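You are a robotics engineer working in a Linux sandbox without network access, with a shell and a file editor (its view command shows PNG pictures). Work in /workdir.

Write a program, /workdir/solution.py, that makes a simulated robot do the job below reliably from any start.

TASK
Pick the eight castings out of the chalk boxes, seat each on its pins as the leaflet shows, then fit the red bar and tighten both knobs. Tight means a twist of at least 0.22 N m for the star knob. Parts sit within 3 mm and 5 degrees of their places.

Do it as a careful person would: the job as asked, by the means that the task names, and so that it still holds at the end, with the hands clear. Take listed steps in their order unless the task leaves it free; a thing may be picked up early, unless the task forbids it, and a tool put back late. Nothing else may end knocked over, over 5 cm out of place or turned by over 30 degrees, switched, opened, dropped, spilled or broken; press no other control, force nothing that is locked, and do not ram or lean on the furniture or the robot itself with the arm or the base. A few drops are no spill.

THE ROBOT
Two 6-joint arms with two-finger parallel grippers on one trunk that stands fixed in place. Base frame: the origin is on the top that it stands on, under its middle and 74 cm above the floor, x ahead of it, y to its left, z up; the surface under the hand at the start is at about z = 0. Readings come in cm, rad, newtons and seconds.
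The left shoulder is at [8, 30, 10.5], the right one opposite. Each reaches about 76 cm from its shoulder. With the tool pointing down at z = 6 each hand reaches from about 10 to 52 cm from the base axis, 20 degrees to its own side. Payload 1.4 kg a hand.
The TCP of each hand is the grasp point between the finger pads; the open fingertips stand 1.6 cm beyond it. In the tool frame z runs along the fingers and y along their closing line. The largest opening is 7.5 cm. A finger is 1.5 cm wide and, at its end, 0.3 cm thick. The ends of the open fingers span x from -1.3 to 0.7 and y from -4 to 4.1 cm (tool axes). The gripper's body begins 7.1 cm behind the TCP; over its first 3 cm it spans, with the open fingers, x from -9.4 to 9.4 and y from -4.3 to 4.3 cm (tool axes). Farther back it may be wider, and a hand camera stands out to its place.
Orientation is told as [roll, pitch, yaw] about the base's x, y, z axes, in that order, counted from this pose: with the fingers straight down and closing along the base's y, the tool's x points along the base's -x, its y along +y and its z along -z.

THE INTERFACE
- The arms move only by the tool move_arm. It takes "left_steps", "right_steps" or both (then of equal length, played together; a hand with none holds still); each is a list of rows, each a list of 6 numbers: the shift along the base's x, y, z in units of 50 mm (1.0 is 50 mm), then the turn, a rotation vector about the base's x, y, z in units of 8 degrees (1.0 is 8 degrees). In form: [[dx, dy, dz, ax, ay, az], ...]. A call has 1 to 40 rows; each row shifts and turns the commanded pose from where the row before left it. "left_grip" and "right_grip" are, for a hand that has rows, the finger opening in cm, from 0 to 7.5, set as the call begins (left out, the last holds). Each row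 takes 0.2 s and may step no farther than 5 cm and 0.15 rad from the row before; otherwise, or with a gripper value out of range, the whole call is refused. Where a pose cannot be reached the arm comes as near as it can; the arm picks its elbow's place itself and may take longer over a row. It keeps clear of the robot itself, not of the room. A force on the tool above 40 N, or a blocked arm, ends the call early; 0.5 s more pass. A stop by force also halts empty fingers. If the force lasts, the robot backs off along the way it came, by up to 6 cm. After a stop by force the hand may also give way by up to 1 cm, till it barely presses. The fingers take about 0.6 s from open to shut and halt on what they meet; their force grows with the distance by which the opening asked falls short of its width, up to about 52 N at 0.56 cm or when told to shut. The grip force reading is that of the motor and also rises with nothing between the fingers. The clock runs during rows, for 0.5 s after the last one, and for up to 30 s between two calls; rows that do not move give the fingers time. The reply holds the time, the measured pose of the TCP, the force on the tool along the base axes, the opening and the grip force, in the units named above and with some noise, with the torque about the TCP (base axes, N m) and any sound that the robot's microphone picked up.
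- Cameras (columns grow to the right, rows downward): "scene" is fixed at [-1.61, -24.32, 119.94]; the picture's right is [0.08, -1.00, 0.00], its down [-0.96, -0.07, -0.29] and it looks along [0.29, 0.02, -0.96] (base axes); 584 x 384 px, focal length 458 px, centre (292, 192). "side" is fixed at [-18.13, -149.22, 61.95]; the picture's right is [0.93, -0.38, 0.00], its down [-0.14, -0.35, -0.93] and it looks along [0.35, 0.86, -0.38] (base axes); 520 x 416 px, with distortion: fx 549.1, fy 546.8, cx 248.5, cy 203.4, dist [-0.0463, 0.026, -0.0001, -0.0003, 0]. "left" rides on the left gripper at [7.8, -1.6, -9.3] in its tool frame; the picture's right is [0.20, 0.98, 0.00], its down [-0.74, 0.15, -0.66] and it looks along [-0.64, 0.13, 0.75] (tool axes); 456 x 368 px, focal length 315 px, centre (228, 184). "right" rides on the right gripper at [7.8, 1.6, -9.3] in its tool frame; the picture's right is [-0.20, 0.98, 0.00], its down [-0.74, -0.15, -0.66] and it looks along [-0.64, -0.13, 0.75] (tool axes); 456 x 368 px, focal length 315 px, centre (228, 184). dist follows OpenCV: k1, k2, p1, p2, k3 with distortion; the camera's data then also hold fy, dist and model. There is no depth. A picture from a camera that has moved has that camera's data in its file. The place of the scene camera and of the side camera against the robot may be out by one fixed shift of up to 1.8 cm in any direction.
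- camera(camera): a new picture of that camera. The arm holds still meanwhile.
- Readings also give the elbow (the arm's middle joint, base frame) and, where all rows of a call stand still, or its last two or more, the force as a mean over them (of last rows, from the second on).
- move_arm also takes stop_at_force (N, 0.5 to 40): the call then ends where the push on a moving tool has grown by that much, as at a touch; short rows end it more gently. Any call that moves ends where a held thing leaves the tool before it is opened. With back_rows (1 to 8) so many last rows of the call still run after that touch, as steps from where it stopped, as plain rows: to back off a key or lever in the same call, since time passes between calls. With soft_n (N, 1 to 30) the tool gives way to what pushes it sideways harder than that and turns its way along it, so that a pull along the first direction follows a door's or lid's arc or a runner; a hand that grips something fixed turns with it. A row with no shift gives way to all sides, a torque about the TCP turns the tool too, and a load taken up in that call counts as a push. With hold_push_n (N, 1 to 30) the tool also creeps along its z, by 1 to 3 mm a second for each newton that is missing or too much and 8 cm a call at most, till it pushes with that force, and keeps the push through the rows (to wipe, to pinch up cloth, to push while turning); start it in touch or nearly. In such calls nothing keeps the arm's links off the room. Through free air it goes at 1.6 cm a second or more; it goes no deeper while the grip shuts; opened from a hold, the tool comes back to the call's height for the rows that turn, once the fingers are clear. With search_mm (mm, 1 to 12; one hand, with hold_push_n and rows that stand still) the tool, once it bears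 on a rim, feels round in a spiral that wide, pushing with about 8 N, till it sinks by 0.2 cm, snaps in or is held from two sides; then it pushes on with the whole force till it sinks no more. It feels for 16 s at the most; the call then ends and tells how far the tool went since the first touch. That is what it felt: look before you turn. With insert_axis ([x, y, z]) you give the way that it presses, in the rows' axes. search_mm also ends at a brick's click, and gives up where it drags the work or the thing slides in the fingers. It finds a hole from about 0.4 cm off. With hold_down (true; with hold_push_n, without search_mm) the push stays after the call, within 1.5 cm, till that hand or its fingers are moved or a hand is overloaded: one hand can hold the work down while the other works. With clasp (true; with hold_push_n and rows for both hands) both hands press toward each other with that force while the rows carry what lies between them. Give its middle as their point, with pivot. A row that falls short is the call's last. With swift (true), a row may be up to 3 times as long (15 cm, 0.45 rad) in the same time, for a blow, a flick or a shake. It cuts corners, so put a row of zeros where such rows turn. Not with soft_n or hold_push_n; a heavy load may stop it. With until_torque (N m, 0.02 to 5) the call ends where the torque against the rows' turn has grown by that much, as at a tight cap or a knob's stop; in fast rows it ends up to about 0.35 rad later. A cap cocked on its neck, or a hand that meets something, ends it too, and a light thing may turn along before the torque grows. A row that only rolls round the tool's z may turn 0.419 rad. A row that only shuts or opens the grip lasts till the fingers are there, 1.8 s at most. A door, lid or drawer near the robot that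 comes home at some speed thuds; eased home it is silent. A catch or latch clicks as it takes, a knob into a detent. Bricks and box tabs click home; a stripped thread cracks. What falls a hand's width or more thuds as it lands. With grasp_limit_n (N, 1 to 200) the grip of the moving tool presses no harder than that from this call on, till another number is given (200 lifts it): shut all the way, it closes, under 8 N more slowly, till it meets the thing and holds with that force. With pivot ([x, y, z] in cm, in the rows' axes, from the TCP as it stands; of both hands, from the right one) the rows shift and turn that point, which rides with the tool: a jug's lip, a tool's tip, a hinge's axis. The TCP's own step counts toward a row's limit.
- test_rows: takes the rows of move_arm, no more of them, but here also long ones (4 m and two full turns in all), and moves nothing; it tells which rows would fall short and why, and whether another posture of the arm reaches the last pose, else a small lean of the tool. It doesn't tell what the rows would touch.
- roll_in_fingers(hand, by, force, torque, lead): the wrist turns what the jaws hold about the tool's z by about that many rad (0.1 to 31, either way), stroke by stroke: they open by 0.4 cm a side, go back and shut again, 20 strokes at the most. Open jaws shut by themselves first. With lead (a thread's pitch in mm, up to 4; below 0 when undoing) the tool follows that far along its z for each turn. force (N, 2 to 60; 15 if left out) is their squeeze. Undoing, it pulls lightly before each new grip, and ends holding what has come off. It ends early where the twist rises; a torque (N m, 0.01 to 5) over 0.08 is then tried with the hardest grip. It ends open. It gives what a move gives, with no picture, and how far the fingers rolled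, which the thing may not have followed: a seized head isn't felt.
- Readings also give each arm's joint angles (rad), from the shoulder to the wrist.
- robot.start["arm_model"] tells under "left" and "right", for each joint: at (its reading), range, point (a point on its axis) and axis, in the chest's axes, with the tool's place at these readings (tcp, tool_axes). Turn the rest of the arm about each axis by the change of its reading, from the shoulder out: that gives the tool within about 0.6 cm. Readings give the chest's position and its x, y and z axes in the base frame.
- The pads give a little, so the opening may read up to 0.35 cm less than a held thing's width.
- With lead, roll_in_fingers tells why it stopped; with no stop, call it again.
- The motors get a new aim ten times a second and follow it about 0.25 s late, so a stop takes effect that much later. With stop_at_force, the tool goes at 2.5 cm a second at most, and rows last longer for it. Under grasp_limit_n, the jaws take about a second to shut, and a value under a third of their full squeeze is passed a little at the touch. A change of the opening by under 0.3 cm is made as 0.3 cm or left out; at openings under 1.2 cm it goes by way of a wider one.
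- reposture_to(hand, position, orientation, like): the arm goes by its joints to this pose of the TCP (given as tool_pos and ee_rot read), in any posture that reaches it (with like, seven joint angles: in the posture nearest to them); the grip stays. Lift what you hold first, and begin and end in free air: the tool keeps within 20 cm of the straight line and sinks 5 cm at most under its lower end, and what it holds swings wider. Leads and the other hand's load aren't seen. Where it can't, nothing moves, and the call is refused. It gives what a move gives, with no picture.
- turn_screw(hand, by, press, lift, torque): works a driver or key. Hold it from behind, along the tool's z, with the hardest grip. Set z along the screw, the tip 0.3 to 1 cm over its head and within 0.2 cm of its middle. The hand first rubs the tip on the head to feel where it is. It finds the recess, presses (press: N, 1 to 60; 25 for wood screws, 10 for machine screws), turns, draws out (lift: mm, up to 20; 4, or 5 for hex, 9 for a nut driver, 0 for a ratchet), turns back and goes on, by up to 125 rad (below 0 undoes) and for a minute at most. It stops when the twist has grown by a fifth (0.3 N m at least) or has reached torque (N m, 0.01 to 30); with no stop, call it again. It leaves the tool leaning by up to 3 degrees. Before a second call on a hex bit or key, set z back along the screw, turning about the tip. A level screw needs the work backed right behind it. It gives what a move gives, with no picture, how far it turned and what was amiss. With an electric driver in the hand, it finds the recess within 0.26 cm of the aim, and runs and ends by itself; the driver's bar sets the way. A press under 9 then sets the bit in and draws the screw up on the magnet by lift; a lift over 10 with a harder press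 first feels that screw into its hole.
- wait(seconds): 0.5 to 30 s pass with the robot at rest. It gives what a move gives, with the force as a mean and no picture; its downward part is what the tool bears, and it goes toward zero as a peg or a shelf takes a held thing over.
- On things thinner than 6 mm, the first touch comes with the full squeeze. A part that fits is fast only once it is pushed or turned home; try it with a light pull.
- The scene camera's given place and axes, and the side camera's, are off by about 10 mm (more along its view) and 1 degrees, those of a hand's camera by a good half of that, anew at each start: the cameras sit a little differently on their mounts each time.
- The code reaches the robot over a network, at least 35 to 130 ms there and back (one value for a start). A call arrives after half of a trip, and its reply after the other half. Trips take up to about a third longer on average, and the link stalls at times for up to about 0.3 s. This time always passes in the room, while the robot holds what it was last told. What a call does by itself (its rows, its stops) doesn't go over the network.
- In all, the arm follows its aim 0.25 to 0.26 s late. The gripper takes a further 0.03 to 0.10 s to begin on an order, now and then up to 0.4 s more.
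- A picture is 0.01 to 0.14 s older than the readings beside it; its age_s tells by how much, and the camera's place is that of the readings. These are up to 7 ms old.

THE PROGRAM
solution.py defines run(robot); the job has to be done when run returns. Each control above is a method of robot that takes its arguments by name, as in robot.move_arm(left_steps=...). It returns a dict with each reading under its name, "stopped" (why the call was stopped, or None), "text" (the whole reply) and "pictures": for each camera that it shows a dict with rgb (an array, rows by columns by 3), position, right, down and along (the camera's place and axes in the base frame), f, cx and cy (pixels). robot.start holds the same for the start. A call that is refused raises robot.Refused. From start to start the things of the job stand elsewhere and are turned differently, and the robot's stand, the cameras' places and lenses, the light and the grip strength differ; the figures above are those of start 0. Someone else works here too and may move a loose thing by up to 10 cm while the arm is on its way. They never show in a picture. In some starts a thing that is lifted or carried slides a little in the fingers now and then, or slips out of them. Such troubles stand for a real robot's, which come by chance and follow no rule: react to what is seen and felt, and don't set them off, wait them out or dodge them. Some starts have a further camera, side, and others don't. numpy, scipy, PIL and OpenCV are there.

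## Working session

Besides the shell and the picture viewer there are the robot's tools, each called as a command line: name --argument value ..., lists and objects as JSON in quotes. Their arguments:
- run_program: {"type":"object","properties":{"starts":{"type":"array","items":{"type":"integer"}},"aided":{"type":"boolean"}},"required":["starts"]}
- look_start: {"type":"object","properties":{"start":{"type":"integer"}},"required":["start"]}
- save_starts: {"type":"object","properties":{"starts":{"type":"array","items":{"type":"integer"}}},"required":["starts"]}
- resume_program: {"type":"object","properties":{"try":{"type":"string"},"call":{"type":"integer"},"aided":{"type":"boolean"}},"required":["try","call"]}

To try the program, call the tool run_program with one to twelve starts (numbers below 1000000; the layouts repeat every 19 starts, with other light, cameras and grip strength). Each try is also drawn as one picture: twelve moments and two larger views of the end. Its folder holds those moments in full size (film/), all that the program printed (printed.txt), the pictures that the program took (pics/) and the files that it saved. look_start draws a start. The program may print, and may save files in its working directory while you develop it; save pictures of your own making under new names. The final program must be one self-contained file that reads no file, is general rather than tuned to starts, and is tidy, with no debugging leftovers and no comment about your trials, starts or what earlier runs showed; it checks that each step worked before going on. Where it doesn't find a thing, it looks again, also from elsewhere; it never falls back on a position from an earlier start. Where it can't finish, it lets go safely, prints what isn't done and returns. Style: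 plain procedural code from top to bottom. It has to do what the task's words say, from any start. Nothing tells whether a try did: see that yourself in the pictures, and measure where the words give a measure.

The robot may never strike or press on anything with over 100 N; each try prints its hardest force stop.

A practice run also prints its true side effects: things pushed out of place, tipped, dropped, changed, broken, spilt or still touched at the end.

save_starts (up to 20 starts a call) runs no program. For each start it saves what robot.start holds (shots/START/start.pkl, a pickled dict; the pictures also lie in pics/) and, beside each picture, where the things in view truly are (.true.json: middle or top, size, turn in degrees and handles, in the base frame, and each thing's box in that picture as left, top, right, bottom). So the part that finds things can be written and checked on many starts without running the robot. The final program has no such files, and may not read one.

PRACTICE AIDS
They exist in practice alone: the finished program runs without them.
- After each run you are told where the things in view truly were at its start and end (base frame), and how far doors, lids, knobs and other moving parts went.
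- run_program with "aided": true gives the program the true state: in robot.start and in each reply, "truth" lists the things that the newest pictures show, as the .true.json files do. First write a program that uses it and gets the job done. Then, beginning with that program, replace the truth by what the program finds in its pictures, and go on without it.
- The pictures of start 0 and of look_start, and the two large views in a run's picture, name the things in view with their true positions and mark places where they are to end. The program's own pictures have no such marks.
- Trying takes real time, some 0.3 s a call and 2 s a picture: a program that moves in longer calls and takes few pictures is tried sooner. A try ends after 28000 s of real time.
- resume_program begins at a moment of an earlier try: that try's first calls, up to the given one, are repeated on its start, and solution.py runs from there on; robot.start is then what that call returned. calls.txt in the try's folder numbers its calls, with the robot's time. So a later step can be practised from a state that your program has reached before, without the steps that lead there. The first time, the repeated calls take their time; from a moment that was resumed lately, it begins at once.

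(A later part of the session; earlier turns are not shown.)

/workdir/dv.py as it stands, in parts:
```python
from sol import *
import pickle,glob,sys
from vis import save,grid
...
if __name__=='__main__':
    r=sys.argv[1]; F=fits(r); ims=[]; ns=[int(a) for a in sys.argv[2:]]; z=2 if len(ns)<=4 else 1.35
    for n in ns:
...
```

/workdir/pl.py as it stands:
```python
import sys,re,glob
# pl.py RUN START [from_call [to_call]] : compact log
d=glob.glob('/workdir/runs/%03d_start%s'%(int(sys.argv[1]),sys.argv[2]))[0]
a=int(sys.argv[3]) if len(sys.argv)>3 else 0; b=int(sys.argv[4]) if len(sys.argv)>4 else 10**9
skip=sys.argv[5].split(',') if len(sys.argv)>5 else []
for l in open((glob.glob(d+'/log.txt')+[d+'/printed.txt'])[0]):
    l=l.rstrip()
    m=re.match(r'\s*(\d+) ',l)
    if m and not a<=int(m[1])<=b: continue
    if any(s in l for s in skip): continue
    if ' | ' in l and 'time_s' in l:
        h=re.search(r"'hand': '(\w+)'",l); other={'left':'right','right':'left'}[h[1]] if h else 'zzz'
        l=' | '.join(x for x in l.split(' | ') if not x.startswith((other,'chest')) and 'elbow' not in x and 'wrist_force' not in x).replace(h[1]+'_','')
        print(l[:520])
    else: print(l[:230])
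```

```bash
cd /workdir && python pl.py 11 25 0 10000 drive,TEXT,jig\ n | tail -30;  python pl.py 11 26 0 10000 drive,TEXT,jig\ n | tail -30
```

```text
 197  523.2     match drop link 0.55 seen 1.00 d [ 0.02  0.06 -0.45] [ 0.01 -0.08 -0.05]
 197  523.2     match near caliper bracket 0.54 seen 1.00 d [0.2  0.27 0.34] [ 0.07  0.09 -0.04]
 197  523.2     match near caliper bracket 0.65 seen 1.00 d [0.14 1.34 1.05] [ 0.3   0.27 -0.47]
 197  523.2   => False
 199  527.4   look #71 <40.52 34.72 16.76 yaw 7.9 tilt 10.0>
 199  527.4   recognise   drop link [50.  36.   1.5] 17
 199  527.4     match near steering arm 0.53 seen 1.00 d [ 0.1  -0.02  0.14] [ 0.01 -0.01  0.02]
 199  527.4     match drop link 0.57 seen 1.00 d [0.   0.13 0.23] [0.05 0.1  0.05]
 199  527.4     match near hub carrier 0.57 seen 0.70 d [-0.08  0.16 -3.16] [ 0.07 -0.14  0.05]
 199  527.4   => False
 201  532.8   look #72 <6.56 47.70 17.06 yaw 41.5 tilt 10.2>
 201  532.8   recognise   drop link [14.  54.   1.5] 17
 201  532.8   => False
 203  536.7   look #73 <24.84 47.53 16.89 yaw 42.9 tilt 9.7>
 203  536.7   recognise   drop link [32.  54.   1.5] 17
 203  536.7   => False
 205  540.7   look #74 <41.55 49.43 16.88 yaw 29.6 tilt 10.0>
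 205  540.7   recognise   drop link [50.  54.   1.5] 17
 205  540.7   => False
 207  544.7   look #75 <12.20 62.52 16.80 yaw 79.2 tilt 9.7>
 207  544.7   recognise   drop link [14.  72.   1.5] 17
 207  544.7   => False
 209  548.2   look #76 <26.87 63.77 16.95 yaw 58.5 tilt 10.1>
 209  548.2   recognise   drop link [32.  72.   1.5] 17
 209  548.2   => False
 211  551.3   look #77 <39.80 62.15 17.06 yaw 43.9 tilt 20.7>
 211  551.3   recognise   drop link [50.  72.   1.5] 17
 211  551.3   => False
 211  551.3 => False
 212  555.5 END real 766 cpu 59
 238  451.6 => True
 238  451.6 seat  left 0.00
 239  457.6   line_up  left <-5.39 -4.10 4.20 yaw 180.0 tilt 0.0> 4
 240  457.6     look #71 <25.62 0.82 8.29 yaw -29.9 tilt 7.3>
 240  457.6     match near steering arm 0.93 seen 0.62 d [-0.02  0.62 -0.23] [-0.07  0.07  0.02]
 240  457.6     hold True [-0.27 -0.54  0.27] [-0.07 -0.03  0.01] TRUE [26.2, 1.2, 7.2] y90 t0
 242  459.3     look #72 <25.91 1.14 7.30 yaw -29.6 tilt 6.9>
 242  459.3     match near steering arm 0.97 seen 0.62 d [-0.3   0.19 -0.02] [-0.01 -0.01  0.01]
 242  459.3     hold True [-0.35 -0.03  0.06] [-0. -0. -0.] TRUE [26.3, 1.4, 6.3] y90 t1
 242  459.3   => <27.82 0.57 5.34 yaw 178.4 tilt 0.2>
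 242  459.3   lower  left <27.82 0.57 5.34 yaw 178.4 tilt 0.2> 3.60
 245  465.3   => True
 245  465.3 => True
 246  466.3 fingers 2.7 gap 2.66 force 0.0
 247  468.6 in_place  left near steering arm
 248  469.6   fingers 7.5 gap 7.5 force 0.1
 249  469.6   look #73 <25.59 1.48 8.37 yaw -29.5 tilt 7.4>
 249  469.6   match near steering arm 0.93 seen 1.00 d [-0.15 -0.26 -0.02] [ 0.07 -0.06  0.06]
 249  469.6   TRUE [26.4, 1.4, 2.8] y90 t0
 249  469.6 => True
 249  469.6 CHECKPOINT install near hub carrier
 249  469.6 find  near hub carrier
 249  469.6   plan near hub carrier <54.11 -27.66 0.00 yaw 92.0 tilt 0.0> {side=right grip=55 spot=None turn=0.00} lean 16 cost 0.2
 252  479.2   look #74 <51.93 -25.02 9.52 yaw -47.6 tilt 10.2>
 252  479.2   recognise   near hub carrier [ 54.11 -27.66   1.5 ] 12
 252  479.2     match near hub carrier 1.00 seen 1.00 d [ 0.59 -0.02 -0.51] [-0.46 -0.26 -0.66]
 252  479.2   => True
 252  479.2 => True
 252  479.2 plan near hub carrier <52.93 -27.41 -0.32 yaw 91.5 tilt 0.0> None
 253  484.0 END real 729 cpu 33
```

```bash
cd /workdir && python pl.py 11 21 0 10000 drive,TEXT,jig\ n,match | grep -vE "look #|recognise|=> False" | cut -c1-900 | head -40; grep -m3 survey runs/011_start21/log.txt | cut -c1-900; grep survey runs/011_start25/log.txt | cut -c1-900
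```

```text
   5   16.1 scene #1
  12   37.8 calibrated True [ 31.67 -25.35  -0.01   1.21] [ 0.11  0.5   0.38  0.55 -0.88 -0.4   0.09  0.09 -0.05  0.05  0.04] [-0.   -0.   -0.    0.26  0.12  0.04]
  23   72.7 calibrated True [ 32.2  -25.03   0.     1.22] [-0.24 -0.65  0.73 -1.38 -0.11 -0.9   0.11  0.   -0.04 -0.57  0.24] [-0.   -0.    0.    0.28  0.3  -0.37]
  23   72.7 survey {'red bar': '<48.50 -32.50 0.00 yaw -90.0 tilt 0.0>', 'drop link': '<50.11 16.44 0.00 yaw -2.0 tilt 0.0>', 'near steering arm': '<16.81 10.92 0.00 yaw 155.4 tilt 0.0>', 'near hub carrier': '<29.37 -49.06 0.00 ya
  23   72.7 CHECKPOINT install far steering arm
  23   72.7 find  far steering arm
  23   72.7   plan far steering arm <43.70 -62.63 0.00 yaw 178.0 tilt 0.0> {side=right grip=3 spot=None turn=0.00} lean 0 cost 0.3
  25   86.4   => True
  25   86.4 => True
  25   86.4 plan far steering arm <44.19 -62.78 0.03 yaw 179.6 tilt 0.0> {side=right grip=3 spot=None turn=0.00} lean 0 cost 0.3
  25   86.4 pick  right far steering arm 3
  31   99.8 note_setback  far steering arm {side=right grip=3 spot=None turn=0.00}
  31   99.8 find  far steering arm
  31   99.8   plan far steering arm <44.39 -62.47 0.07 yaw 178.8 tilt 0.0> {side=right grip=3 spot=None turn=0.00} lean 0 cost 0.3
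  33  103.8   => True
  33  103.8 => True
  34  103.8 scene #13
  34  103.8 plan far steering arm <44.47 -62.38 0.09 yaw -180.0 tilt 0.0> {side=right grip=15 spot=<19.00 -48.00 0.00 yaw -165.0 tilt 0.0> turn=0.00} lean 16 cost 0.4
  34  103.8 pick  right far steering arm 15
  39  113.5   fingers 3.7 gap 3.71 force 0.1
  41  116.2   fingers 0.0 gap 1.54 force 55.0
  42  118.4 => True
  42  118.4 set_down  right far steering arm <19.00 -48.00 0.00 yaw -165.0 tilt 0.0>
  44  124.5   hold True [-0.23 -0.09 -0.65] [-0.21  0.02 -0.01] TRUE [18.1, -48.8, 4.2] y106 t0
  47  130.7   fingers 3.5 gap 3.54 force 0.1
  48  133.0 find  far steering arm
  48  133.0   plan far steering arm <18.82 -47.93 0.00 yaw -165.3 tilt 0.0> {side=right grip=24 spot=None turn=0.00} lean 8 cost 0.6
  49  134.3   fingers 7.5 gap 7.51 force 0.1
  51  141.1   => True
  51  141.1 => True
  51  141.1 plan far steering arm <18.87 -47.53 0.09 yaw -165.5 tilt 0.0> {side=right grip=24 spot=None turn=0.00} lean 8 cost 0.6
  51  141.1 pick  right far steering arm 24
  56  147.2   fingers 4.3 gap 4.29 force 0.0
  58  149.9   fingers 0.0 gap 2.09 force 55.0
  59  152.1 => True
  59  152.1 seat  right 0.00
  60  158.7   line_up  right <5.39 10.35 4.20 yaw 0.0 tilt 0.0> 4
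  61  158.7     hold True [-0.69 -0.43 -4.8 ] [0.08 0.15 0.  ] TRUE [37.5, -14.2, 7.0] y-86 t0
  65  163.7     hold True [-0.11 -0.29  0.1 ] [-0.01 -0.01  0.01] TRUE [37.8, -14.1, 6.1] y-90 t0
  65  163.7   => <37.62 -14.84 5.35 yaw -0.2 tilt 0.2>
  23   72.7 survey {'red bar': '<48.50 -32.50 0.00 yaw -90.0 tilt 0.0>', 'drop link': '<50.11 16.44 0.00 yaw -2.0 tilt 0.0>', 'near steering arm': '<16.81 10.92 0.00 yaw 155.4 tilt 0.0>', 'near hub carrier': '<29.37 -49.06 0.00 yaw 76.6 tilt 0.0>', 'near caliper bracket': '<32.79 4.05 0.00 yaw 123.4 tilt 0.0>', 'wishbone': '<30.83 -63.88 0.00 yaw -84.0 tilt 0.0>', 'right knob': '<4.60 -93.60 0.00 yaw 0.0 tilt 0.0>', 'left knob': '<61.40 2.60 0.00 yaw 0.0 tilt 0.0>', 'far caliper bracket': '<8.39 -62.10 0.00 yaw -165.4 tilt 0.0>', 'far steering arm': '<43.70 -62.63 0.00 yaw 178.0 tilt 0.0>'} leaflet [[ 57.7  -47.03] [ 54.7   -4.78]]
  75  184.6   survey {'red bar': '<48.50 -32.50 0.00 yaw -90.0 tilt 0.0>', 'drop link': '<50.09 16.42 0.00 yaw -2.6 tilt 0.0>', 'near steering arm': '<16.81 10.92 0.00 yaw 155.4 tilt 0.0>', 'near hub carrier': '<29.37 -49.06 0.00 yaw 76.6 tilt 0.0>', 'near caliper bracket': '<32.79 4.05 0.00 yaw 123.4 tilt 0.0>', 'wishbone': '<30.83 -63.88 0.00 yaw -84.0 tilt 0.0>', 'right knob': '<52.20 -56.20 0.00 yaw 0.0 tilt 0.0>', 'left knob': '<11.80 47.00 0.00 yaw 0.0 tilt 0.0>', 'far caliper bracket': '<8.39 -62.10 0.00 yaw -165.4 tilt 0.0>'} leaflet [[ 57.7  -47.03] [ 54.7   -4.78]]
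  76  184.6   survey {'red bar': '<48.50 -32.50 0.00 yaw -90.0 tilt 0.0>', 'drop link': '<50.11 16.44 0.00 yaw -2.0 tilt 0.0>', 'near steering arm': '<16.81 10.92 0.00 yaw 155.4 tilt 0.0>', 'near hub carrier': '<29.37 -49.06 0.00 yaw 76.6 tilt 0.0>', 'near caliper bracket': '<32.79 4.05 0.00 yaw 123.4 tilt 0.0>', 'wishbone': '<30.85 -63.91 0.00 yaw -84.0 tilt 0.0>', 'right knob': '<52.20 -56.20 0.00 yaw 0.0 tilt 0.0>', 'left knob': '<11.80 47.00 0.00 yaw 0.0 tilt 0.0>', 'far caliper bracket': '<8.39 -62.10 0.00 yaw -165.4 tilt 0.0>'} leaflet [[ 57.7  -47.03] [ 54.7   -4.78]]
  27   80.0 survey {'red bar': '<44.50 -4.50 0.00 yaw -84.0 tilt 0.0>', 'wishbone': '<23.34 -34.43 0.00 yaw -6.0 tilt 0.0>', 'far caliper bracket': '<24.82 -44.99 0.00 yaw -78.6 tilt 0.0>', 'far steering arm': '<40.88 -33.28 0.00 yaw -166.0 tilt 0.0>', 'right knob': '<43.20 -45.00 0.00 yaw 0.0 tilt 0.0>', 'left knob': '<7.20 74.00 0.00 yaw 0.0 tilt 0.0>'} leaflet [[ 50.94 -30.79] [ 51.69  11.46]]
  71  175.9   survey {'red bar': '<44.50 -5.00 0.00 yaw -84.0 tilt 0.0>', 'wishbone': '<23.27 -34.42 0.00 yaw -6.6 tilt 0.0>', 'right knob': '<43.20 -45.00 0.00 yaw 0.0 tilt 0.0>', 'left knob': '<7.40 74.60 0.00 yaw 0.0 tilt 0.0>', 'near steering arm': '<23.32 31.78 0.00 yaw -160.0 tilt 0.0>'} leaflet [[ 50.94 -30.79] [ 51.69  11.46]]
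  72  175.9   survey {'red bar': '<44.50 -5.00 0.00 yaw -84.0 tilt 0.0>', 'wishbone': '<23.27 -34.42 0.00 yaw -6.6 tilt 0.0>', 'right knob': '<43.20 -45.00 0.00 yaw 0.0 tilt 0.0>', 'left knob': '<7.20 74.00 0.00 yaw 0.0 tilt 0.0>', 'near steering arm': '<23.32 31.78 0.00 yaw -160.0 tilt 0.0>'} leaflet [[ 50.94 -30.79] [ 51.69  11.46]]
  75  187.8   survey {'near hub carrier': '<4.10 -45.34 0.00 yaw 136.0 tilt 0.0>', 'red bar': '<44.50 -5.00 0.00 yaw -84.0 tilt 0.0>', 'left knob': '<2.00 61.00 0.00 yaw 0.0 tilt 0.0>', 'right knob': '<43.40 -45.00 0.00 yaw 0.0 tilt 0.0>', 'near steering arm': '<23.32 31.78 0.00 yaw -160.0 tilt 0.0>'} leaflet [[ 50.94 -30.79] [ 51.69  11.46]]
  78  197.6   survey {'red bar': '<44.50 -5.00 0.00 yaw -84.0 tilt 0.0>', 'wishbone': '<23.27 -34.42 0.00 yaw -6.6 tilt 0.0>', 'right knob': '<43.20 -45.00 0.00 yaw 0.0 tilt 0.0>', 'left knob': '<7.40 74.40 0.00 yaw 0.0 tilt 0.0>', 'near steering arm': '<23.32 31.78 0.00 yaw -160.0 tilt 0.0>'} leaflet [[ 50.94 -30.79] [ 51.69  11.46]]
 150  380.1   survey {'red bar': '<44.50 -5.00 0.00 yaw -84.0 tilt 0.0>', 'right knob': '<43.20 -45.00 0.00 yaw 0.0 tilt 0.0>', 'left knob': '<7.40 74.20 0.00 yaw 0.0 tilt 0.0>'} leaflet [[ 50.94 -30.79] [ 51.69  11.46]]
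 151  380.1   survey {'red bar': '<44.50 -5.00 0.00 yaw -84.0 tilt 0.0>', 'right knob': '<43.20 -45.00 0.00 yaw 0.0 tilt 0.0>', 'left knob': '<7.20 74.00 0.00 yaw 0.0 tilt 0.0>'} leaflet [[ 50.94 -30.79] [ 51.69  11.46]]
 154  390.4   survey {'red bar': '<44.50 -5.00 0.00 yaw -84.0 tilt 0.0>', 'left knob': '<2.00 61.00 0.00 yaw 0.0 tilt 0.0>', 'right knob': '<43.20 -45.00 0.00 yaw 0.0 tilt 0.0>'} leaflet [[ 50.94 -30.79] [ 51.69  11.46]]
 157  399.7   survey {'red bar': '<44.50 -5.00 0.00 yaw -84.0 tilt 0.0>', 'right knob': '<43.20 -45.00 0.00 yaw 0.0 tilt 0.0>', 'left knob': '<7.40 74.40 0.00 yaw 0.0 tilt 0.0>'} leaflet [[ 50.94 -30.79] [ 51.69  11.46]]
```

```bash
cd /workdir && ls runs/011_start21 runs/011_start21/pics | head -30; grep "scene #" runs/011_start21/log.txt runs/011_start25/log.txt runs/011_start19/log.txt runs/011_start28/log.txt
```

```text
runs/011_start21:
calls.txt
d
film
film.png
log.txt
pics
printed.txt
solution.py

runs/011_start21/pics:
000_left.json
000_left.png
000_right.json
000_right.png
000_scene.json
000_scene.png
000_side.json
000_side.png
007_scene.json
007_scene.png
011_left.json
011_left.png
014_left.json
014_left.png
016_left.json
016_left.png
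021_right.json
021_right.png
023_right.json
runs/011_start21/log.txt:   5   16.1 scene #1
runs/011_start21/log.txt:  34  103.8 scene #13
runs/011_start21/log.txt:  75  184.6   scene #23
runs/011_start21/log.txt:  76  184.6   scene #24
runs/011_start21/log.txt:  79  196.5   scene #25
runs/011_start21/log.txt:  82  206.5   scene #26
runs/011_start25/log.txt:   5   17.3 scene #1
runs/011_start25/log.txt:  31   97.5 scene #13
runs/011_start25/log.txt:  71  175.9   scene #23
runs/011_start25/log.txt:  72  175.9   scene #24
runs/011_start25/log.txt:  75  187.8   scene #25
runs/011_start25/log.txt:  78  197.6   scene #26
runs/011_start25/log.txt: 150  380.1   scene #51
runs/011_start25/log.txt: 151  380.1   scene #52
runs/011_start25/log.txt: 154  390.4   scene #53
runs/011_start25/log.txt: 157  399.7   scene #54
runs/011_start19/log.txt:   5   16.3 scene #1
runs/011_start19/log.txt:  59  130.8 scene #20
runs/011_start19/log.txt: 100  206.6 scene #31
runs/011_start19/log.txt: 207  391.7 scene #60
runs/011_start19/log.txt: 243  470.6   scene #67
runs/011_start19/log.txt: 271  517.5 scene #76
runs/011_start19/log.txt: 362  667.9 scene #104
runs/011_start19/log.txt: 474  963.8 scene #115
runs/011_start19/log.txt: 480  972.6 scene #118
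runs/011_start19/log.txt: 486  981.8 scene #121
runs/011_start19/log.txt: 496  995.5 scene #125
runs/011_start19/log.txt: 502 1004.5 scene #128
runs/011_start19/log.txt: 508 1014.0 scene #131
runs/011_start19/log.txt: 514 1023.3 scene #134
runs/011_start19/log.txt: 520 1032.5 scene #137
runs/011_start19/log.txt: 526 1041.6 scene #140
runs/011_start19/log.txt: 532 1050.2 scene #143
runs/011_start19/log.txt: 538 1059.1 scene #146
runs/011_start19/log.txt: 544 1068.0 scene #149
runs/011_start28/log.txt:   5   16.3 scene #1
runs/011_start28/log.txt:  41  138.5 scene #15
runs/011_start28/log.txt: 157  336.1 scene #46
runs/011_start28/log.txt: 199  407.9 scene #57
runs/011_start28/log.txt: 267  517.7 scene #75
runs/011_start28/log.txt: 525  878.7   scene #155
```

```bash
cd /workdir && python dv.py 11_21 1 25 26 && cp v/a.png v/b.png && python dv.py 11_25 1 24 25
```

```text
(no output)
```

View /workdir/v/b.png

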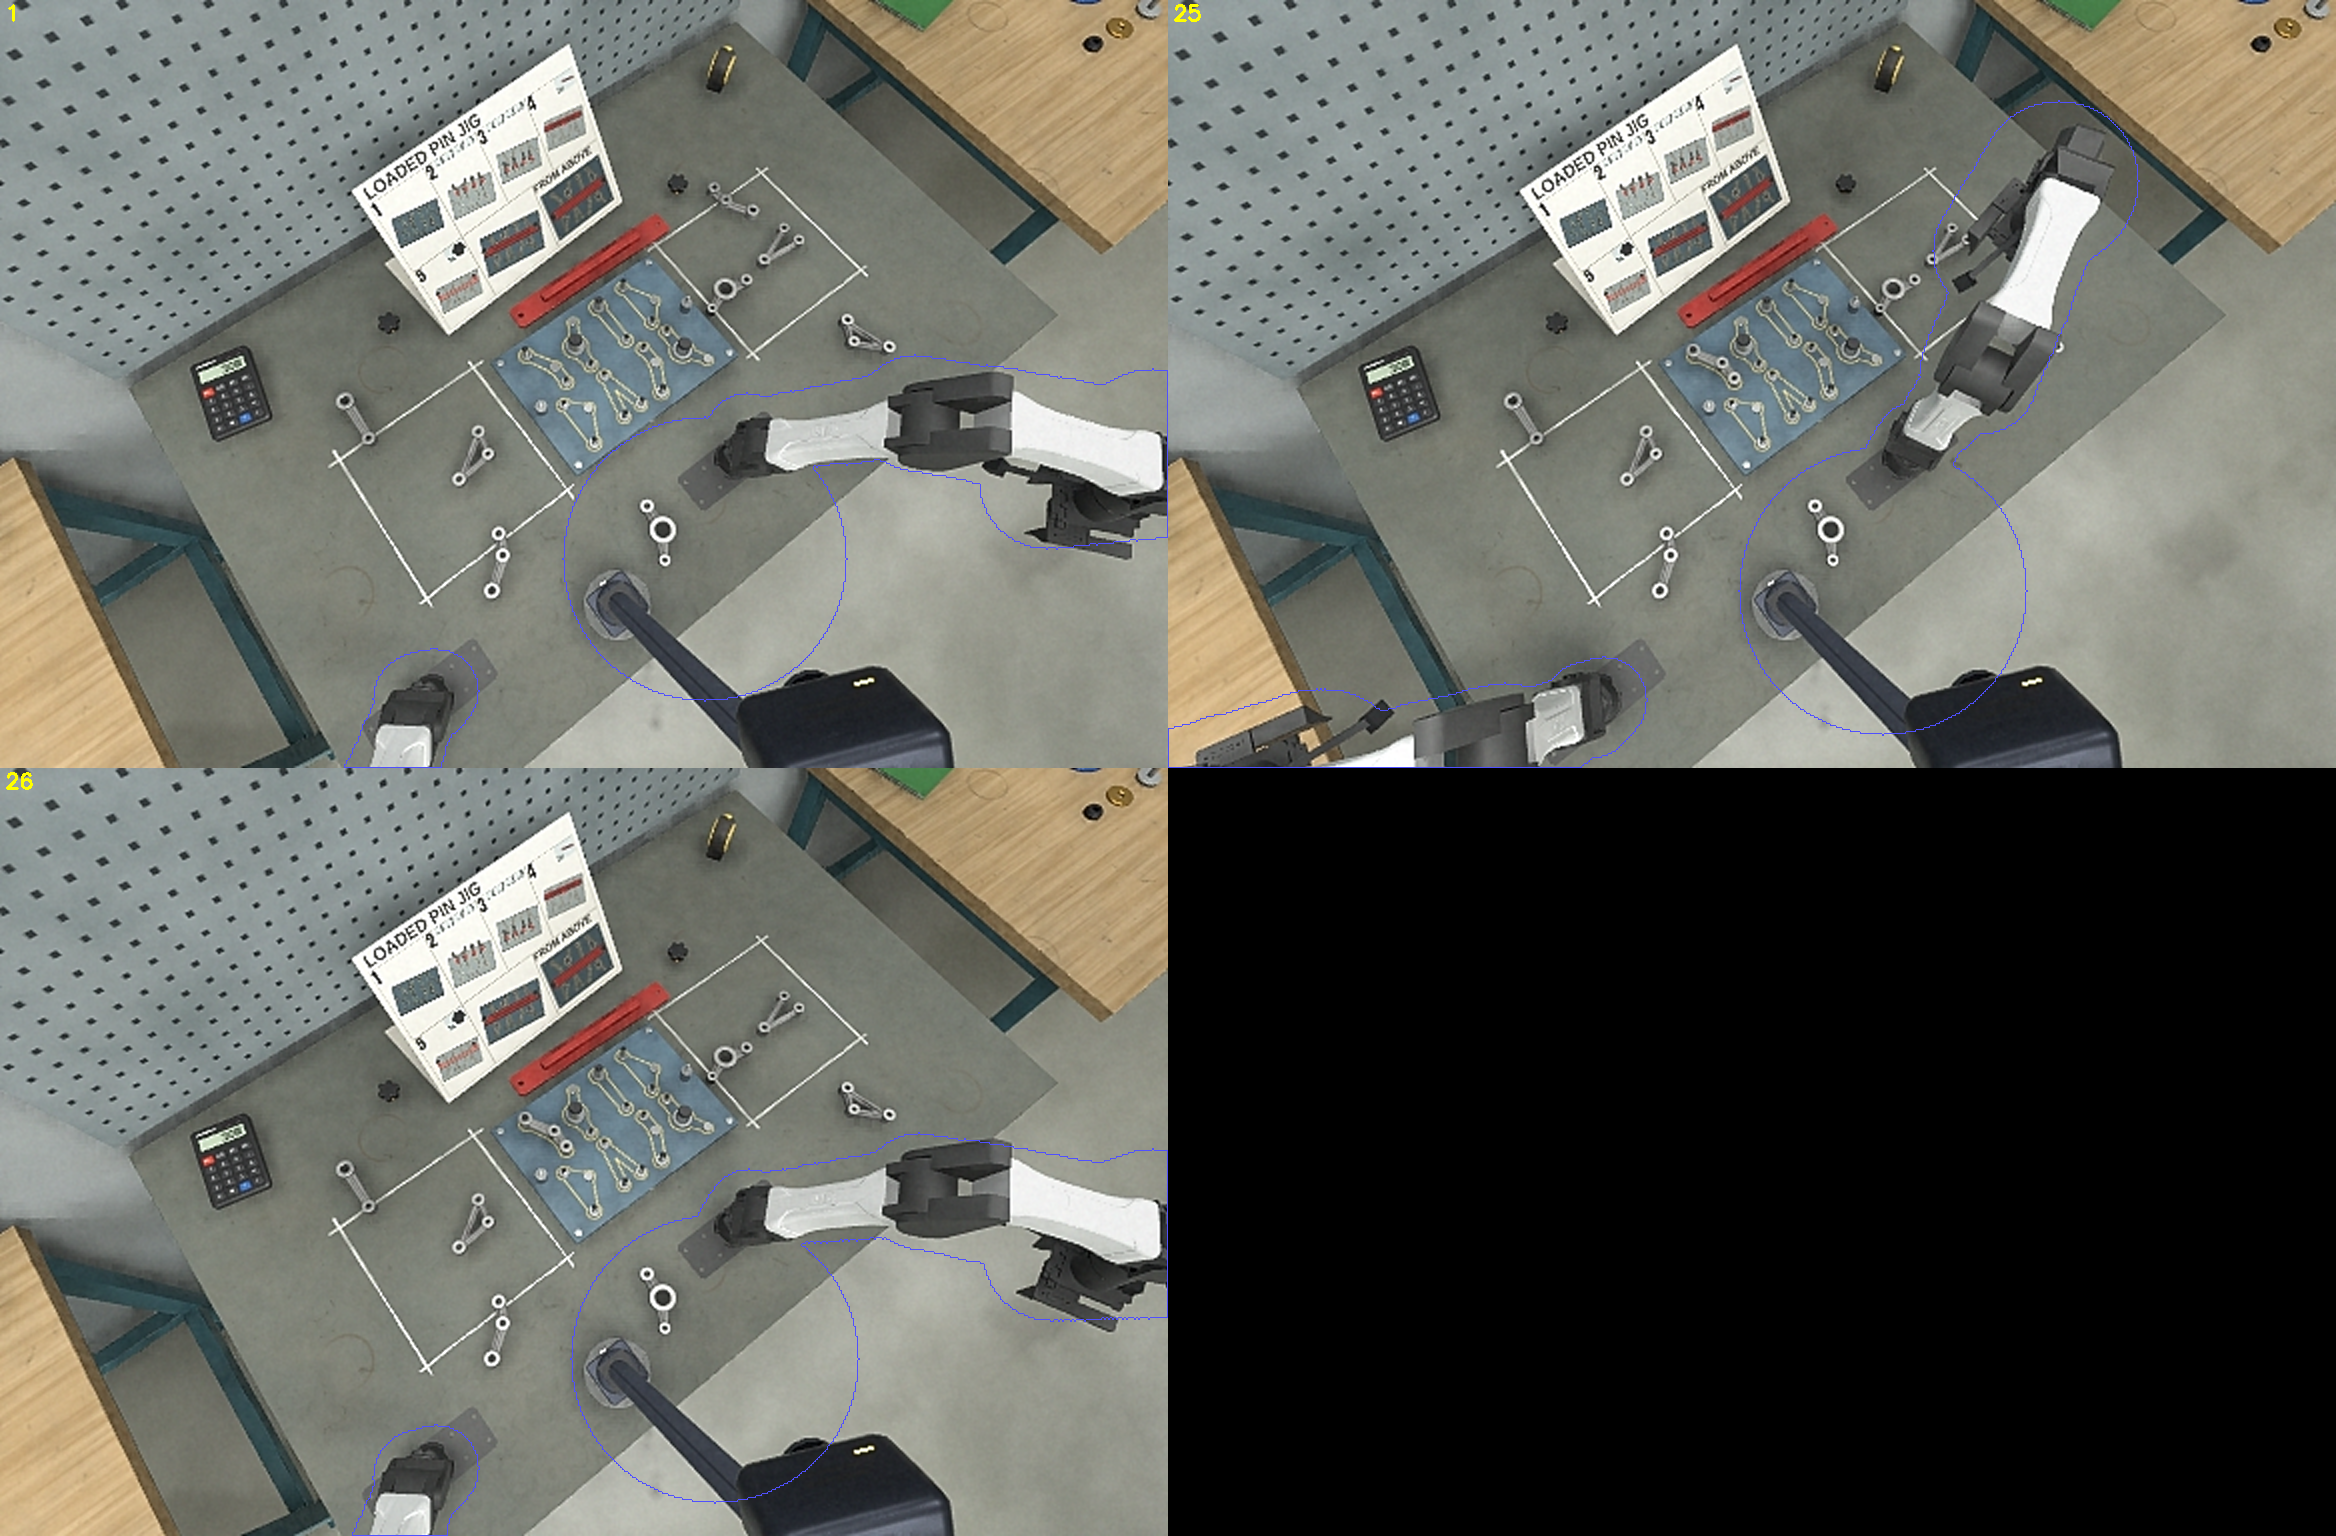

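View /workdir/v/a.png

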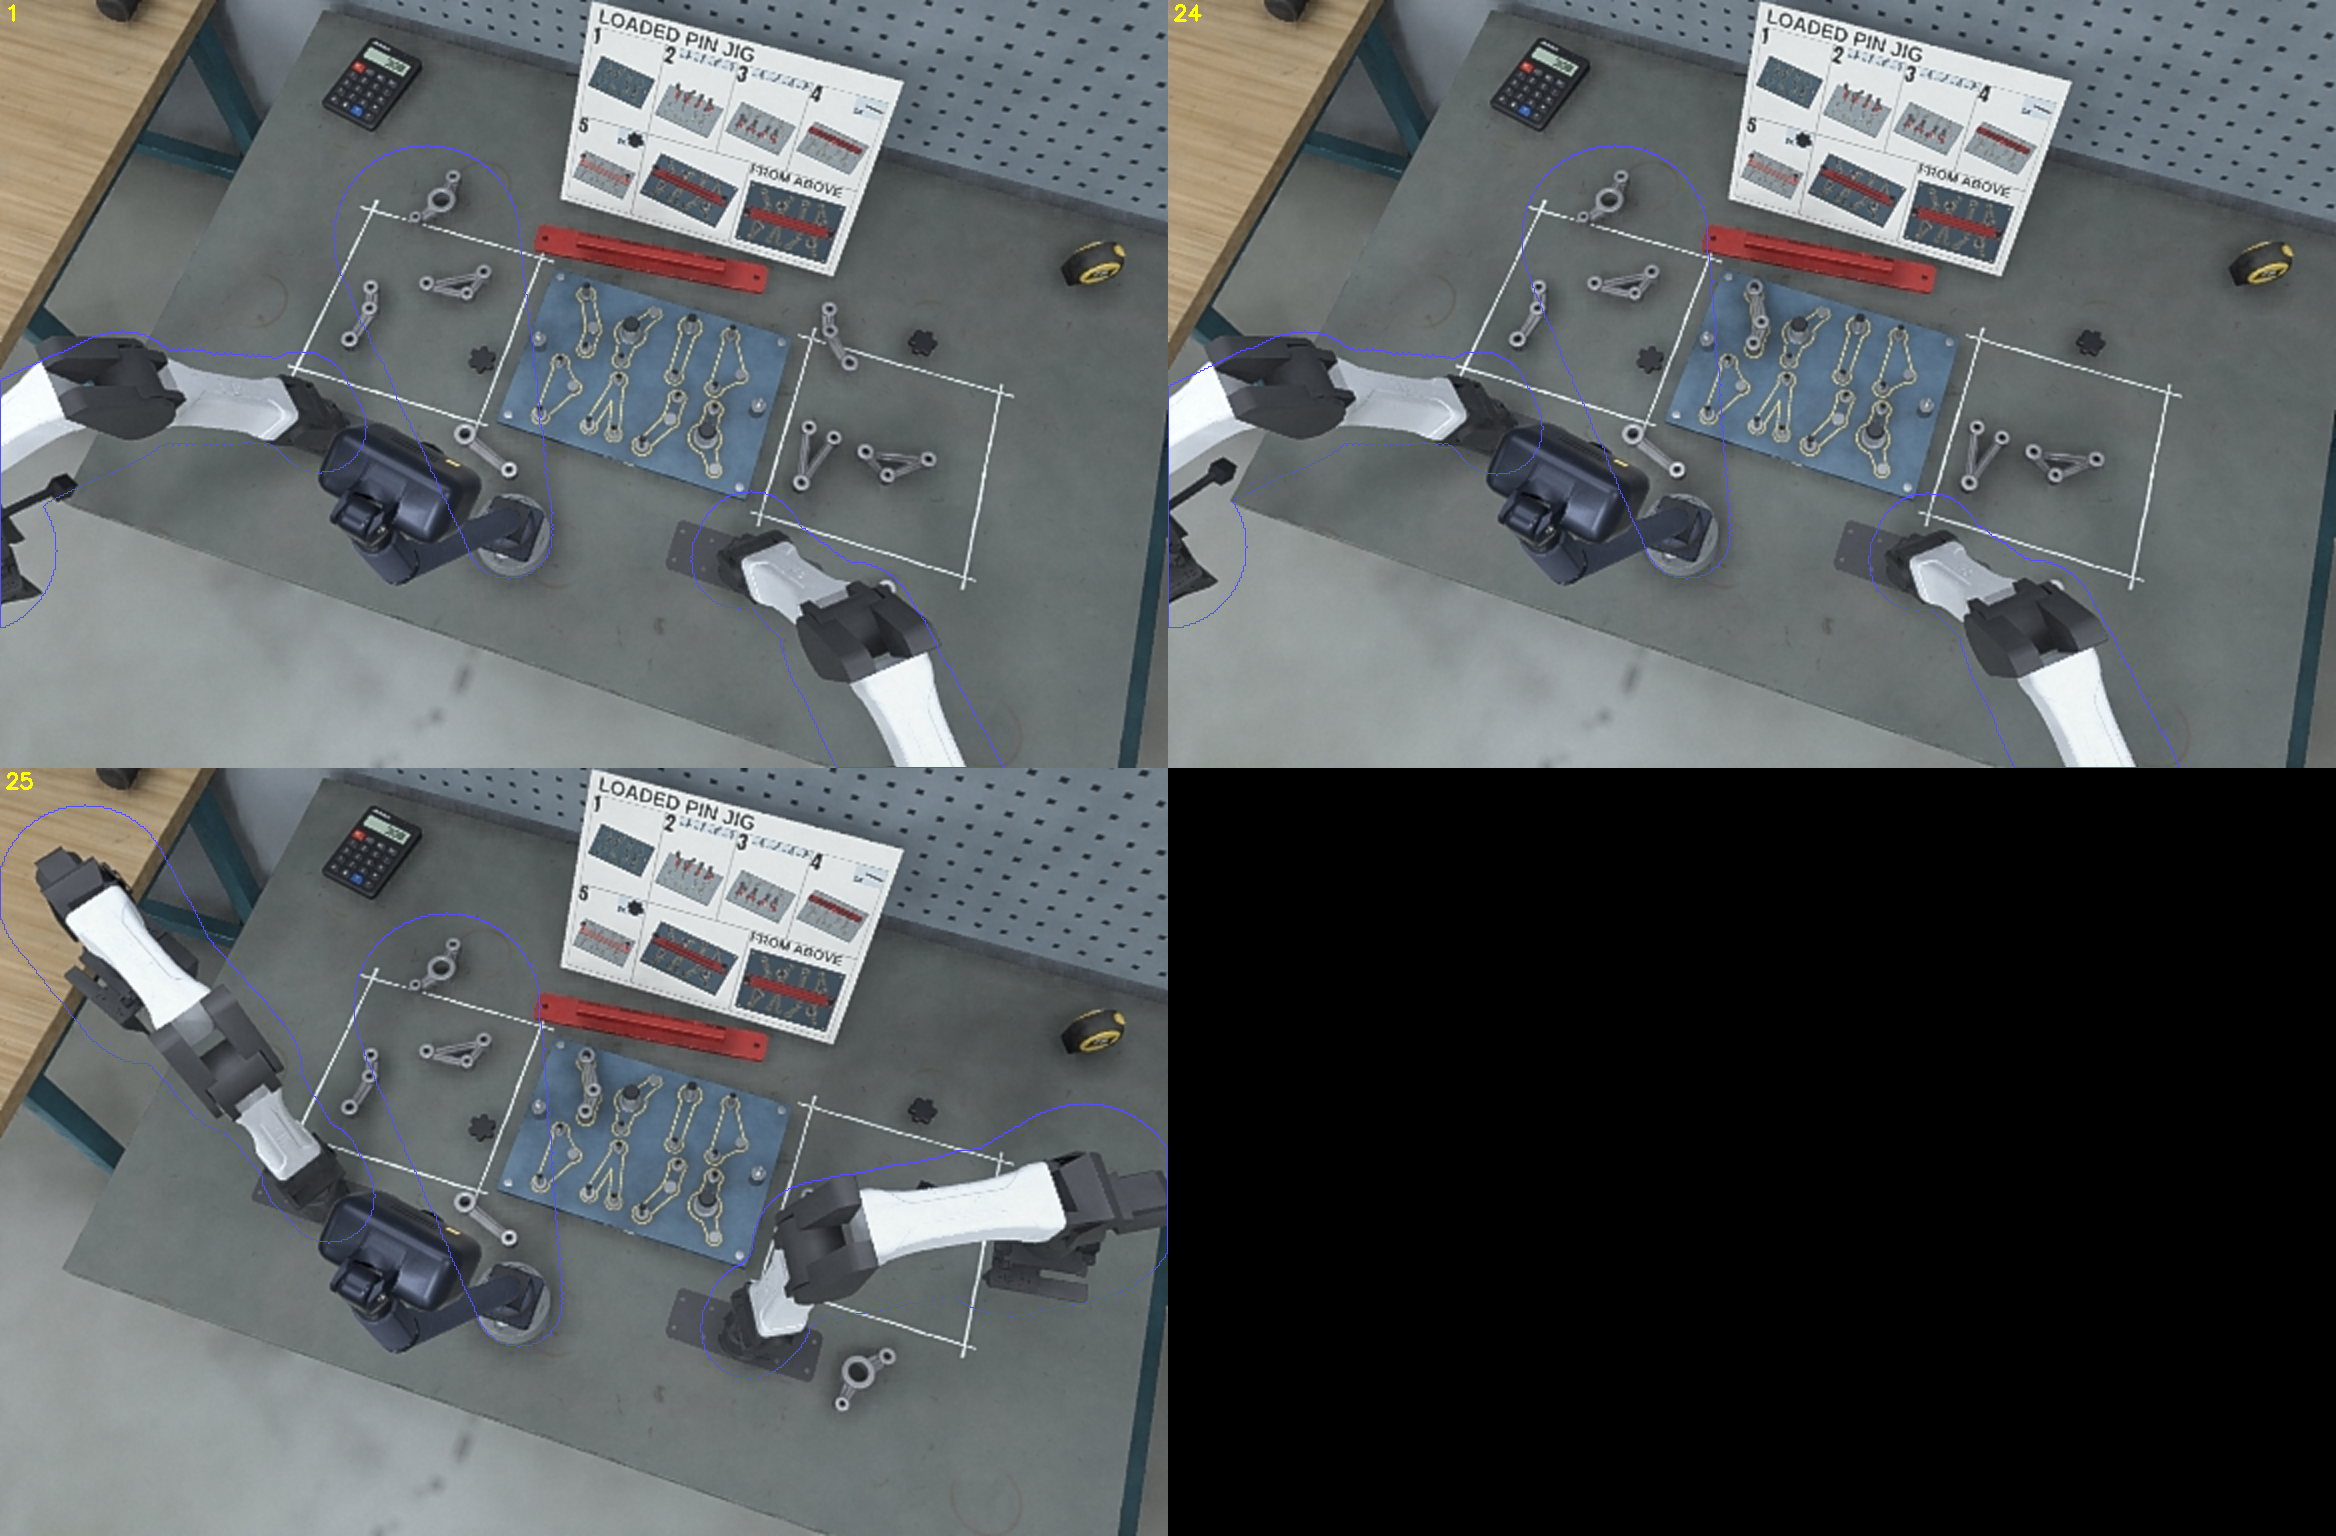

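```bash
cd /workdir && python pl.py 11 19 470 492 TEXT,jig\ n; echo; python pl.py 11 28 517 540 TEXT,jig\ n | cut -c1-200; python pl.py 11 21 25 31 TEXT
```

```text
 470  962.3   drive r 15 err [-0.02  0.12 -0.3 ] dq [ 0.06  0.34 -0.06  0.2   0.17  0.12] F [-5.9, 3.5, -2.0] Mz -0.06 gap 7.46
 471  963.0   reposture_to
 473  963.8   look #114 <54.36 -54.68 8.75 yaw -27.0 tilt 29.6>
 473  963.8   recognise   right knob [ 61.8 -58.6   1.5] 12
 473  963.8     match knob 0.82 seen 1.00 d [-0.19 -0.17  2.39] [-0.31 -0.3   0.01]
 473  963.8     match knob 0.35 seen 1.00 d [ 0.07  0.12 -1.07] [ 0.53  0.17 -0.26]
 473  963.8   => True
 473  963.8 => True
 474  963.8 scene #115
 474  963.8 plan right knob <62.80 -59.14 0.00 yaw 2.4 tilt 0.0> {side=right grip=239 spot=<28.00 -48.00 0.00 yaw 15.0 tilt 0.0> turn=0.00} lean 44 cost 5.6
 474  963.8 pick  right right knob 239
 475  967.8   drive r 7 err [-0.12  0.39 -0.64] dq [ 0.29  0.35  0.3   0.39 -0.11 -0.07] F [0.6, -0.3, 1.6] Mz -0.06 gap 7.46
 476  967.8   look #116 <58.42 -57.80 5.67 yaw -12.5 tilt 42.9>
 476  967.8   match knob 0.74 seen 1.00 d [-0.23 -0.53 -0.75] [-0.4  -0.07 -0.02]
 477  969.5   drive r 2 err [0.   0.37 0.48] dq [ 0.4  -0.84  0.45  0.1  -0.38 -0.38] F [5.0, -1.8, 0.3] Mz -0.07 gap 7.46
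 477  969.5 => False
 477  969.5 note_setback  right knob {side=right grip=239 spot=<28.00 -48.00 0.00 yaw 15.0 tilt 0.0> turn=0.00}
 477  969.5 find  right knob
 477  969.5   plan right knob <62.80 -59.14 0.00 yaw 2.4 tilt 0.0> None
 478  972.6   drive r 8 err [ 0.1   0.19 -0.31] dq [ 0.12  0.73 -0.79  0.54  0.29 -0.16] F [-7.0, 3.2, -1.7] Mz 0.05 gap 7.46
 479  972.6   look #117 <55.46 -55.15 8.74 yaw -27.2 tilt 29.5>
 479  972.6   recognise   right knob [ 62.8  -59.14   1.5 ] 12
 479  972.6     match knob 0.84 seen 1.00 d [-0.28 -0.11  2.88] [-0.07 -0.29 -0.05]
 479  972.6   => True
 479  972.6 => True
 480  972.6 scene #118
 480  972.6 plan right knob <62.79 -58.91 -0.01 yaw 3.0 tilt 0.0> {side=right grip=229 spot=<22.00 -51.00 0.00 yaw 45.0 tilt 0.0> turn=0.00} lean 44 cost 5.6
 480  972.6 pick  right right knob 229
 481  976.9   drive r 8 err [-0.07  0.07 -0.39] dq [ 0.01  0.35 -0.02  0.21 -0.05 -0.4 ] F [5.7, -3.8, 0.3] Mz 0.05 gap 7.46
 482  976.9   look #119 <58.84 -56.85 5.91 yaw -27.4 tilt 43.5>
 482  976.9   match knob 0.71 seen 1.00 d [-0.5  -0.52  0.16] [-0.03  0.13  0.21]
 483  978.7   drive r 2 err [-0.21  0.05  0.18] dq [-0.09 -0.75  0.96 -0.4   0.14  0.07] F [4.6, -2.9, 0.4] Mz 0.05 gap 7.46
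 483  978.7 => False
 483  978.7 note_setback  right knob {side=right grip=229 spot=<22.00 -51.00 0.00 yaw 45.0 tilt 0.0> turn=0.00}
 483  978.7 find  right knob
 483  978.7   plan right knob <62.79 -58.91 -0.01 yaw 3.0 tilt 0.0> None
 484  981.8   drive r 8 err [ 0.01 -0.01 -0.22] dq [ 0.08  0.46 -0.44  0.29 -0.17  0.32] F [-7.6, 3.5, -2.9] Mz 0.02 gap 7.46
 485  981.8   look #120 <55.33 -55.09 8.81 yaw -26.7 tilt 29.6>
 485  981.8   recognise   right knob [ 62.79 -58.91   1.49] 12
 485  981.8     match knob 0.84 seen 1.00 d [-0.19 -0.16  3.28] [-0.16 -0.38 -0.06]
 485  981.8   => True
 485  981.8 => True
 486  981.8 scene #121
 486  981.8 plan right knob <62.80 -58.89 -0.01 yaw 3.4 tilt 0.0> {side=right grip=239 spot=<28.00 -48.00 0.00 yaw 15.0 tilt 0.0> turn=0.00} lean 44 cost 5.6
 486  981.8 pick  right right knob 239
 487  985.9   drive r 8 err [-0.06  0.03 -0.38] dq [-0.03  0.52 -0.38  0.49  0.12  0.15] F [6.3, -3.4, -0.2] Mz -0.07 gap 7.46
 488  985.9   look #122 <58.46 -58.03 5.94 yaw -11.6 tilt 43.5>
 488  985.9   match knob 0.77 seen 1.00 d [-0.24 -0.68 -1.8 ] [-0.26 -0.39  0.22]
 489  988.0   drive r 4 err [ 0.01  0.08 -0.24] dq [ 0.07  0.23  0.    0.   -0.05 -0.14] F [-6.5, 4.0, -0.4] Mz 0.09 gap 7.46
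 490  989.3   drive r 1 err [-0.2  -0.23 -0.04] dq [-0.27  0.06 -0.13  0.3  -0.09 -0.31] F [0.5, 0.6, -2.5] Mz 0.09 gap 7.46
 491  990.7   drive r 1 err [-0.1   0.16 -0.3 ] dq [ 0.1  -0.1   0.68 -0.23 -0.07 -0.06] F [6.2, -4.7, 0.1] Mz -0.01 gap 7.46
 492  990.7   look #123 <60.27 -58.65 4.16 yaw -13.2 tilt 43.6>
 492  990.7   match knob 0.62 seen 1.00 d [-0.27 -0.54  1.  ] [-0.1   0.47 -0.01]

 517  857.7   drive r 20 err [-0.17  0.23 -0.13] dq [-0.14 -0.48  0.78 -0.08  0.12  0.17] F [1.5, -2.2, 1.9] Mz -0.03 gap 7.46
 519  867.5   drive l 22 err [-0.03 -0.4   0.33] dq [-0.17 -1.8   2.56 -0.98  0.39  0.04] F [-0.1, -7.7, -3.5] Mz -0.05 gap 7.46
 520  867.5   look #153 <17.08 83.16 10.93 yaw 78.4 tilt 30.2>
 520  867.5   recognise   left knob [19.2 94.2  1.5] 12
 520  867.5   => False
 521  869.8   drive l 5 err [ 0.09 -0.25  0.06] dq [-0.21 -0.12 -0.08  0.61  0.23  0.28] F [1.9, 7.5, 2.3] Mz 0.03 gap 7.46
 522  869.8   look #154 <16.47 79.95 12.73 yaw 78.5 tilt 29.6>
 522  869.8   recognise   left knob [19.2 94.2  1.5] 17
 522  869.8     match knob 0.44 seen 1.00 d [0.05 0.07 3.87] [ 0.65 -1.42 -0.12]
 522  869.8   => False
 523  874.7   drive l 11 err [-0.13 -0.41  0.11] dq [ 0.6  -0.8   0.96 -0.54 -0.03  0.42] F [-4.3, 3.8, 1.2] Mz 0.03 gap 7.46
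 524  878.7   drive r 14 err [-0.23  0.14  0.04] dq [-0.33 -0.04 -0.01 -0.2   0.14  0.74] F [3.7, 2.5, -2.4] Mz 0.03 gap 7.46
 525  878.7   scene #155
 525  878.7   survey {'right knob': '<16.60 -47.40 0.00 yaw 0.0 tilt 0.0>', 'left knob': '<59.80 51.80 0.00 yaw 0.0 tilt 0.0>'} leaflet [[55.99  2.76] [54.49 45.26]]
 525  878.7   plan left knob <59.80 51.80 0.00 yaw 0.0 tilt 0.0> None
 526  887.4   drive l 19 err [ 0.26 -0.34 -0.1 ] dq [-0.31  0.11  0.1  -0.35 -0.41  0.3 ] F [-5.6, -4.0, -1.8] Mz 0.04 gap 7.46
 527  887.4   look #156 <54.30 52.23 7.48 yaw -8.0 tilt 30.4>
 527  887.4   recognise   left knob [59.8 51.8  1.5] 12
 527  887.4     match knob 0.32 seen 1.00 d [-0.05  0.17 -2.67] [ 0.21 -0.29 -0.23]
 527  887.4     match knob 0.77 seen 1.00 d [ 0.04 -0.28  2.13] [-0.81 -0.35 -0.03]
 527  887.4   => True
 527  887.4 => True
 527  887.4 plan left knob <60.62 50.86 -0.00 yaw 2.0 tilt 0.0> None
 528  891.6 drive l 13 err [ 0.14 -0.12  0.07] dq [-0.34 -0.21  0.06  0.06 -0.1  -0.28] F [1.5, 2.8, 1.5] Mz -0.01 gap 7.46
 529  895.6 drive r 14 err [-0.15 -0.06 -0.17] dq [-0.22  0.32  0.05  0.09 -0.42 -0.84] F [0.7, -2.2, 1.6] Mz -0.03 gap 7.46
 529  895.6 END real 1404 cpu 48
  25   86.4   look #10 <41.33 -59.89 9.19 yaw -49.0 tilt 9.6>
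  25   86.4   recognise   far steering arm [ 43.7  -62.63   1.5 ] 12
  25   86.4     match far steering arm 0.99 seen 0.96 d [ 0.36 -0.13 -0.16] [ 0.09 -0.23  0.37]
  25   86.4     match near steering arm 0.87 seen 0.71 d [-0.19 -0.1  -0.36] [-0.09  0.13  0.25]
  25   86.4     match far steering arm 0.68 seen 0.96 d [-0.06 -0.18  0.69] [0.02 0.14 0.16]
  25   86.4     match drop link 0.62 seen 1.00 d [ 0.04  0.   -0.31] [-0.08 -0.06  0.1 ]
  25   86.4     match drop link 0.95 seen 0.50 d [-0.14 -0.03  0.54] [ 0.03  0.23 -0.22]
  25   86.4     match drop link 0.95 seen 0.50 d [-0.2  -0.11  0.31] [ 0.03  0.33 -0.24]
  25   86.4     match wishbone 0.80 seen 0.36 d [-0.06 -0.03 -0.3 ] [-0.    0.03  0.1 ]
  25   86.4   => True
  25   86.4 => True
  25   86.4 plan far steering arm <44.19 -62.78 0.03 yaw 179.6 tilt 0.0> {side=right grip=3 spot=None turn=0.00} lean 0 cost 0.3
  25   86.4 pick  right far steering arm 3
  26   93.8   drive r 15 err [-0.29  0.33 -0.7 ] dq [ 0.15  0.15  1.21 -0.05 -0.37 -0.02] F [-0.3, 1.7, -0.3] Mz 0.02 gap 7.51
  27   93.8   look #11 <42.37 -62.52 5.43 yaw -152.3 tilt 1.3>
  27   93.8   match far steering arm 1.00 seen 0.72 d [ 0.07 -0.41 -0.81] [-0.18 -0.31  0.12]
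  28   95.5   drive r 2 err [ 0.02 -0.04 -0.34] dq [ 0.1   0.58 -0.37  0.09 -0.31 -0.1 ] F [4.9, -6.5, 0.3] Mz 0.03 gap 7.51
  29   96.8   drive r 1 err [-0.11 -0.23 -0.16] dq [-0.25  0.06  0.24 -0.37 -0.05 -0.26] F [4.9, -4.3, 0.1] Mz 0.02 gap 7.51
  30   98.2   drive r 1 err [ 0.35 -0.18  0.78] dq [ 0.08 -0.02 -1.65  0.69  0.23 -0.26] F [-1.8, 0.7, -2.4] Mz 0.01 gap 7.51
  31   99.8   drive r 2 err [ 0.05 -0.05 -0.24] dq [ 0.02 -0.01  0.58 -0.67 -0.03 -0.02] F [-5.4, 3.9, -1.9] Mz 0.02 gap 7.51
  31   99.8 => False
  31   99.8 note_setback  far steering arm {side=right grip=3 spot=None turn=0.00}
  31   99.8 find  far steering arm
  31   99.8   plan far steering arm <44.39 -62.47 0.07 yaw 178.8 tilt 0.0> {side=right grip=3 spot=None turn=0.00} lean 0 cost 0.3
```

```bash
cd /workdir && python - <<'E'
import re
s=open('dv.py').read()
s=s.replace("z=2 if len(ns)<=4 else 1.35","z=float(os.environ.get('Z',1.5 if len(ns)<=4 else 1.1))").replace("import pickle,glob,sys","import pickle,glob,sys,os")
open('dv.py','w').write(s)
E
python dv.py 11_19 114 116 123 && cp v/a.png v/b.png && Z=1.3 python dv.py 11_28 155 156
```

```text
(no output)
```

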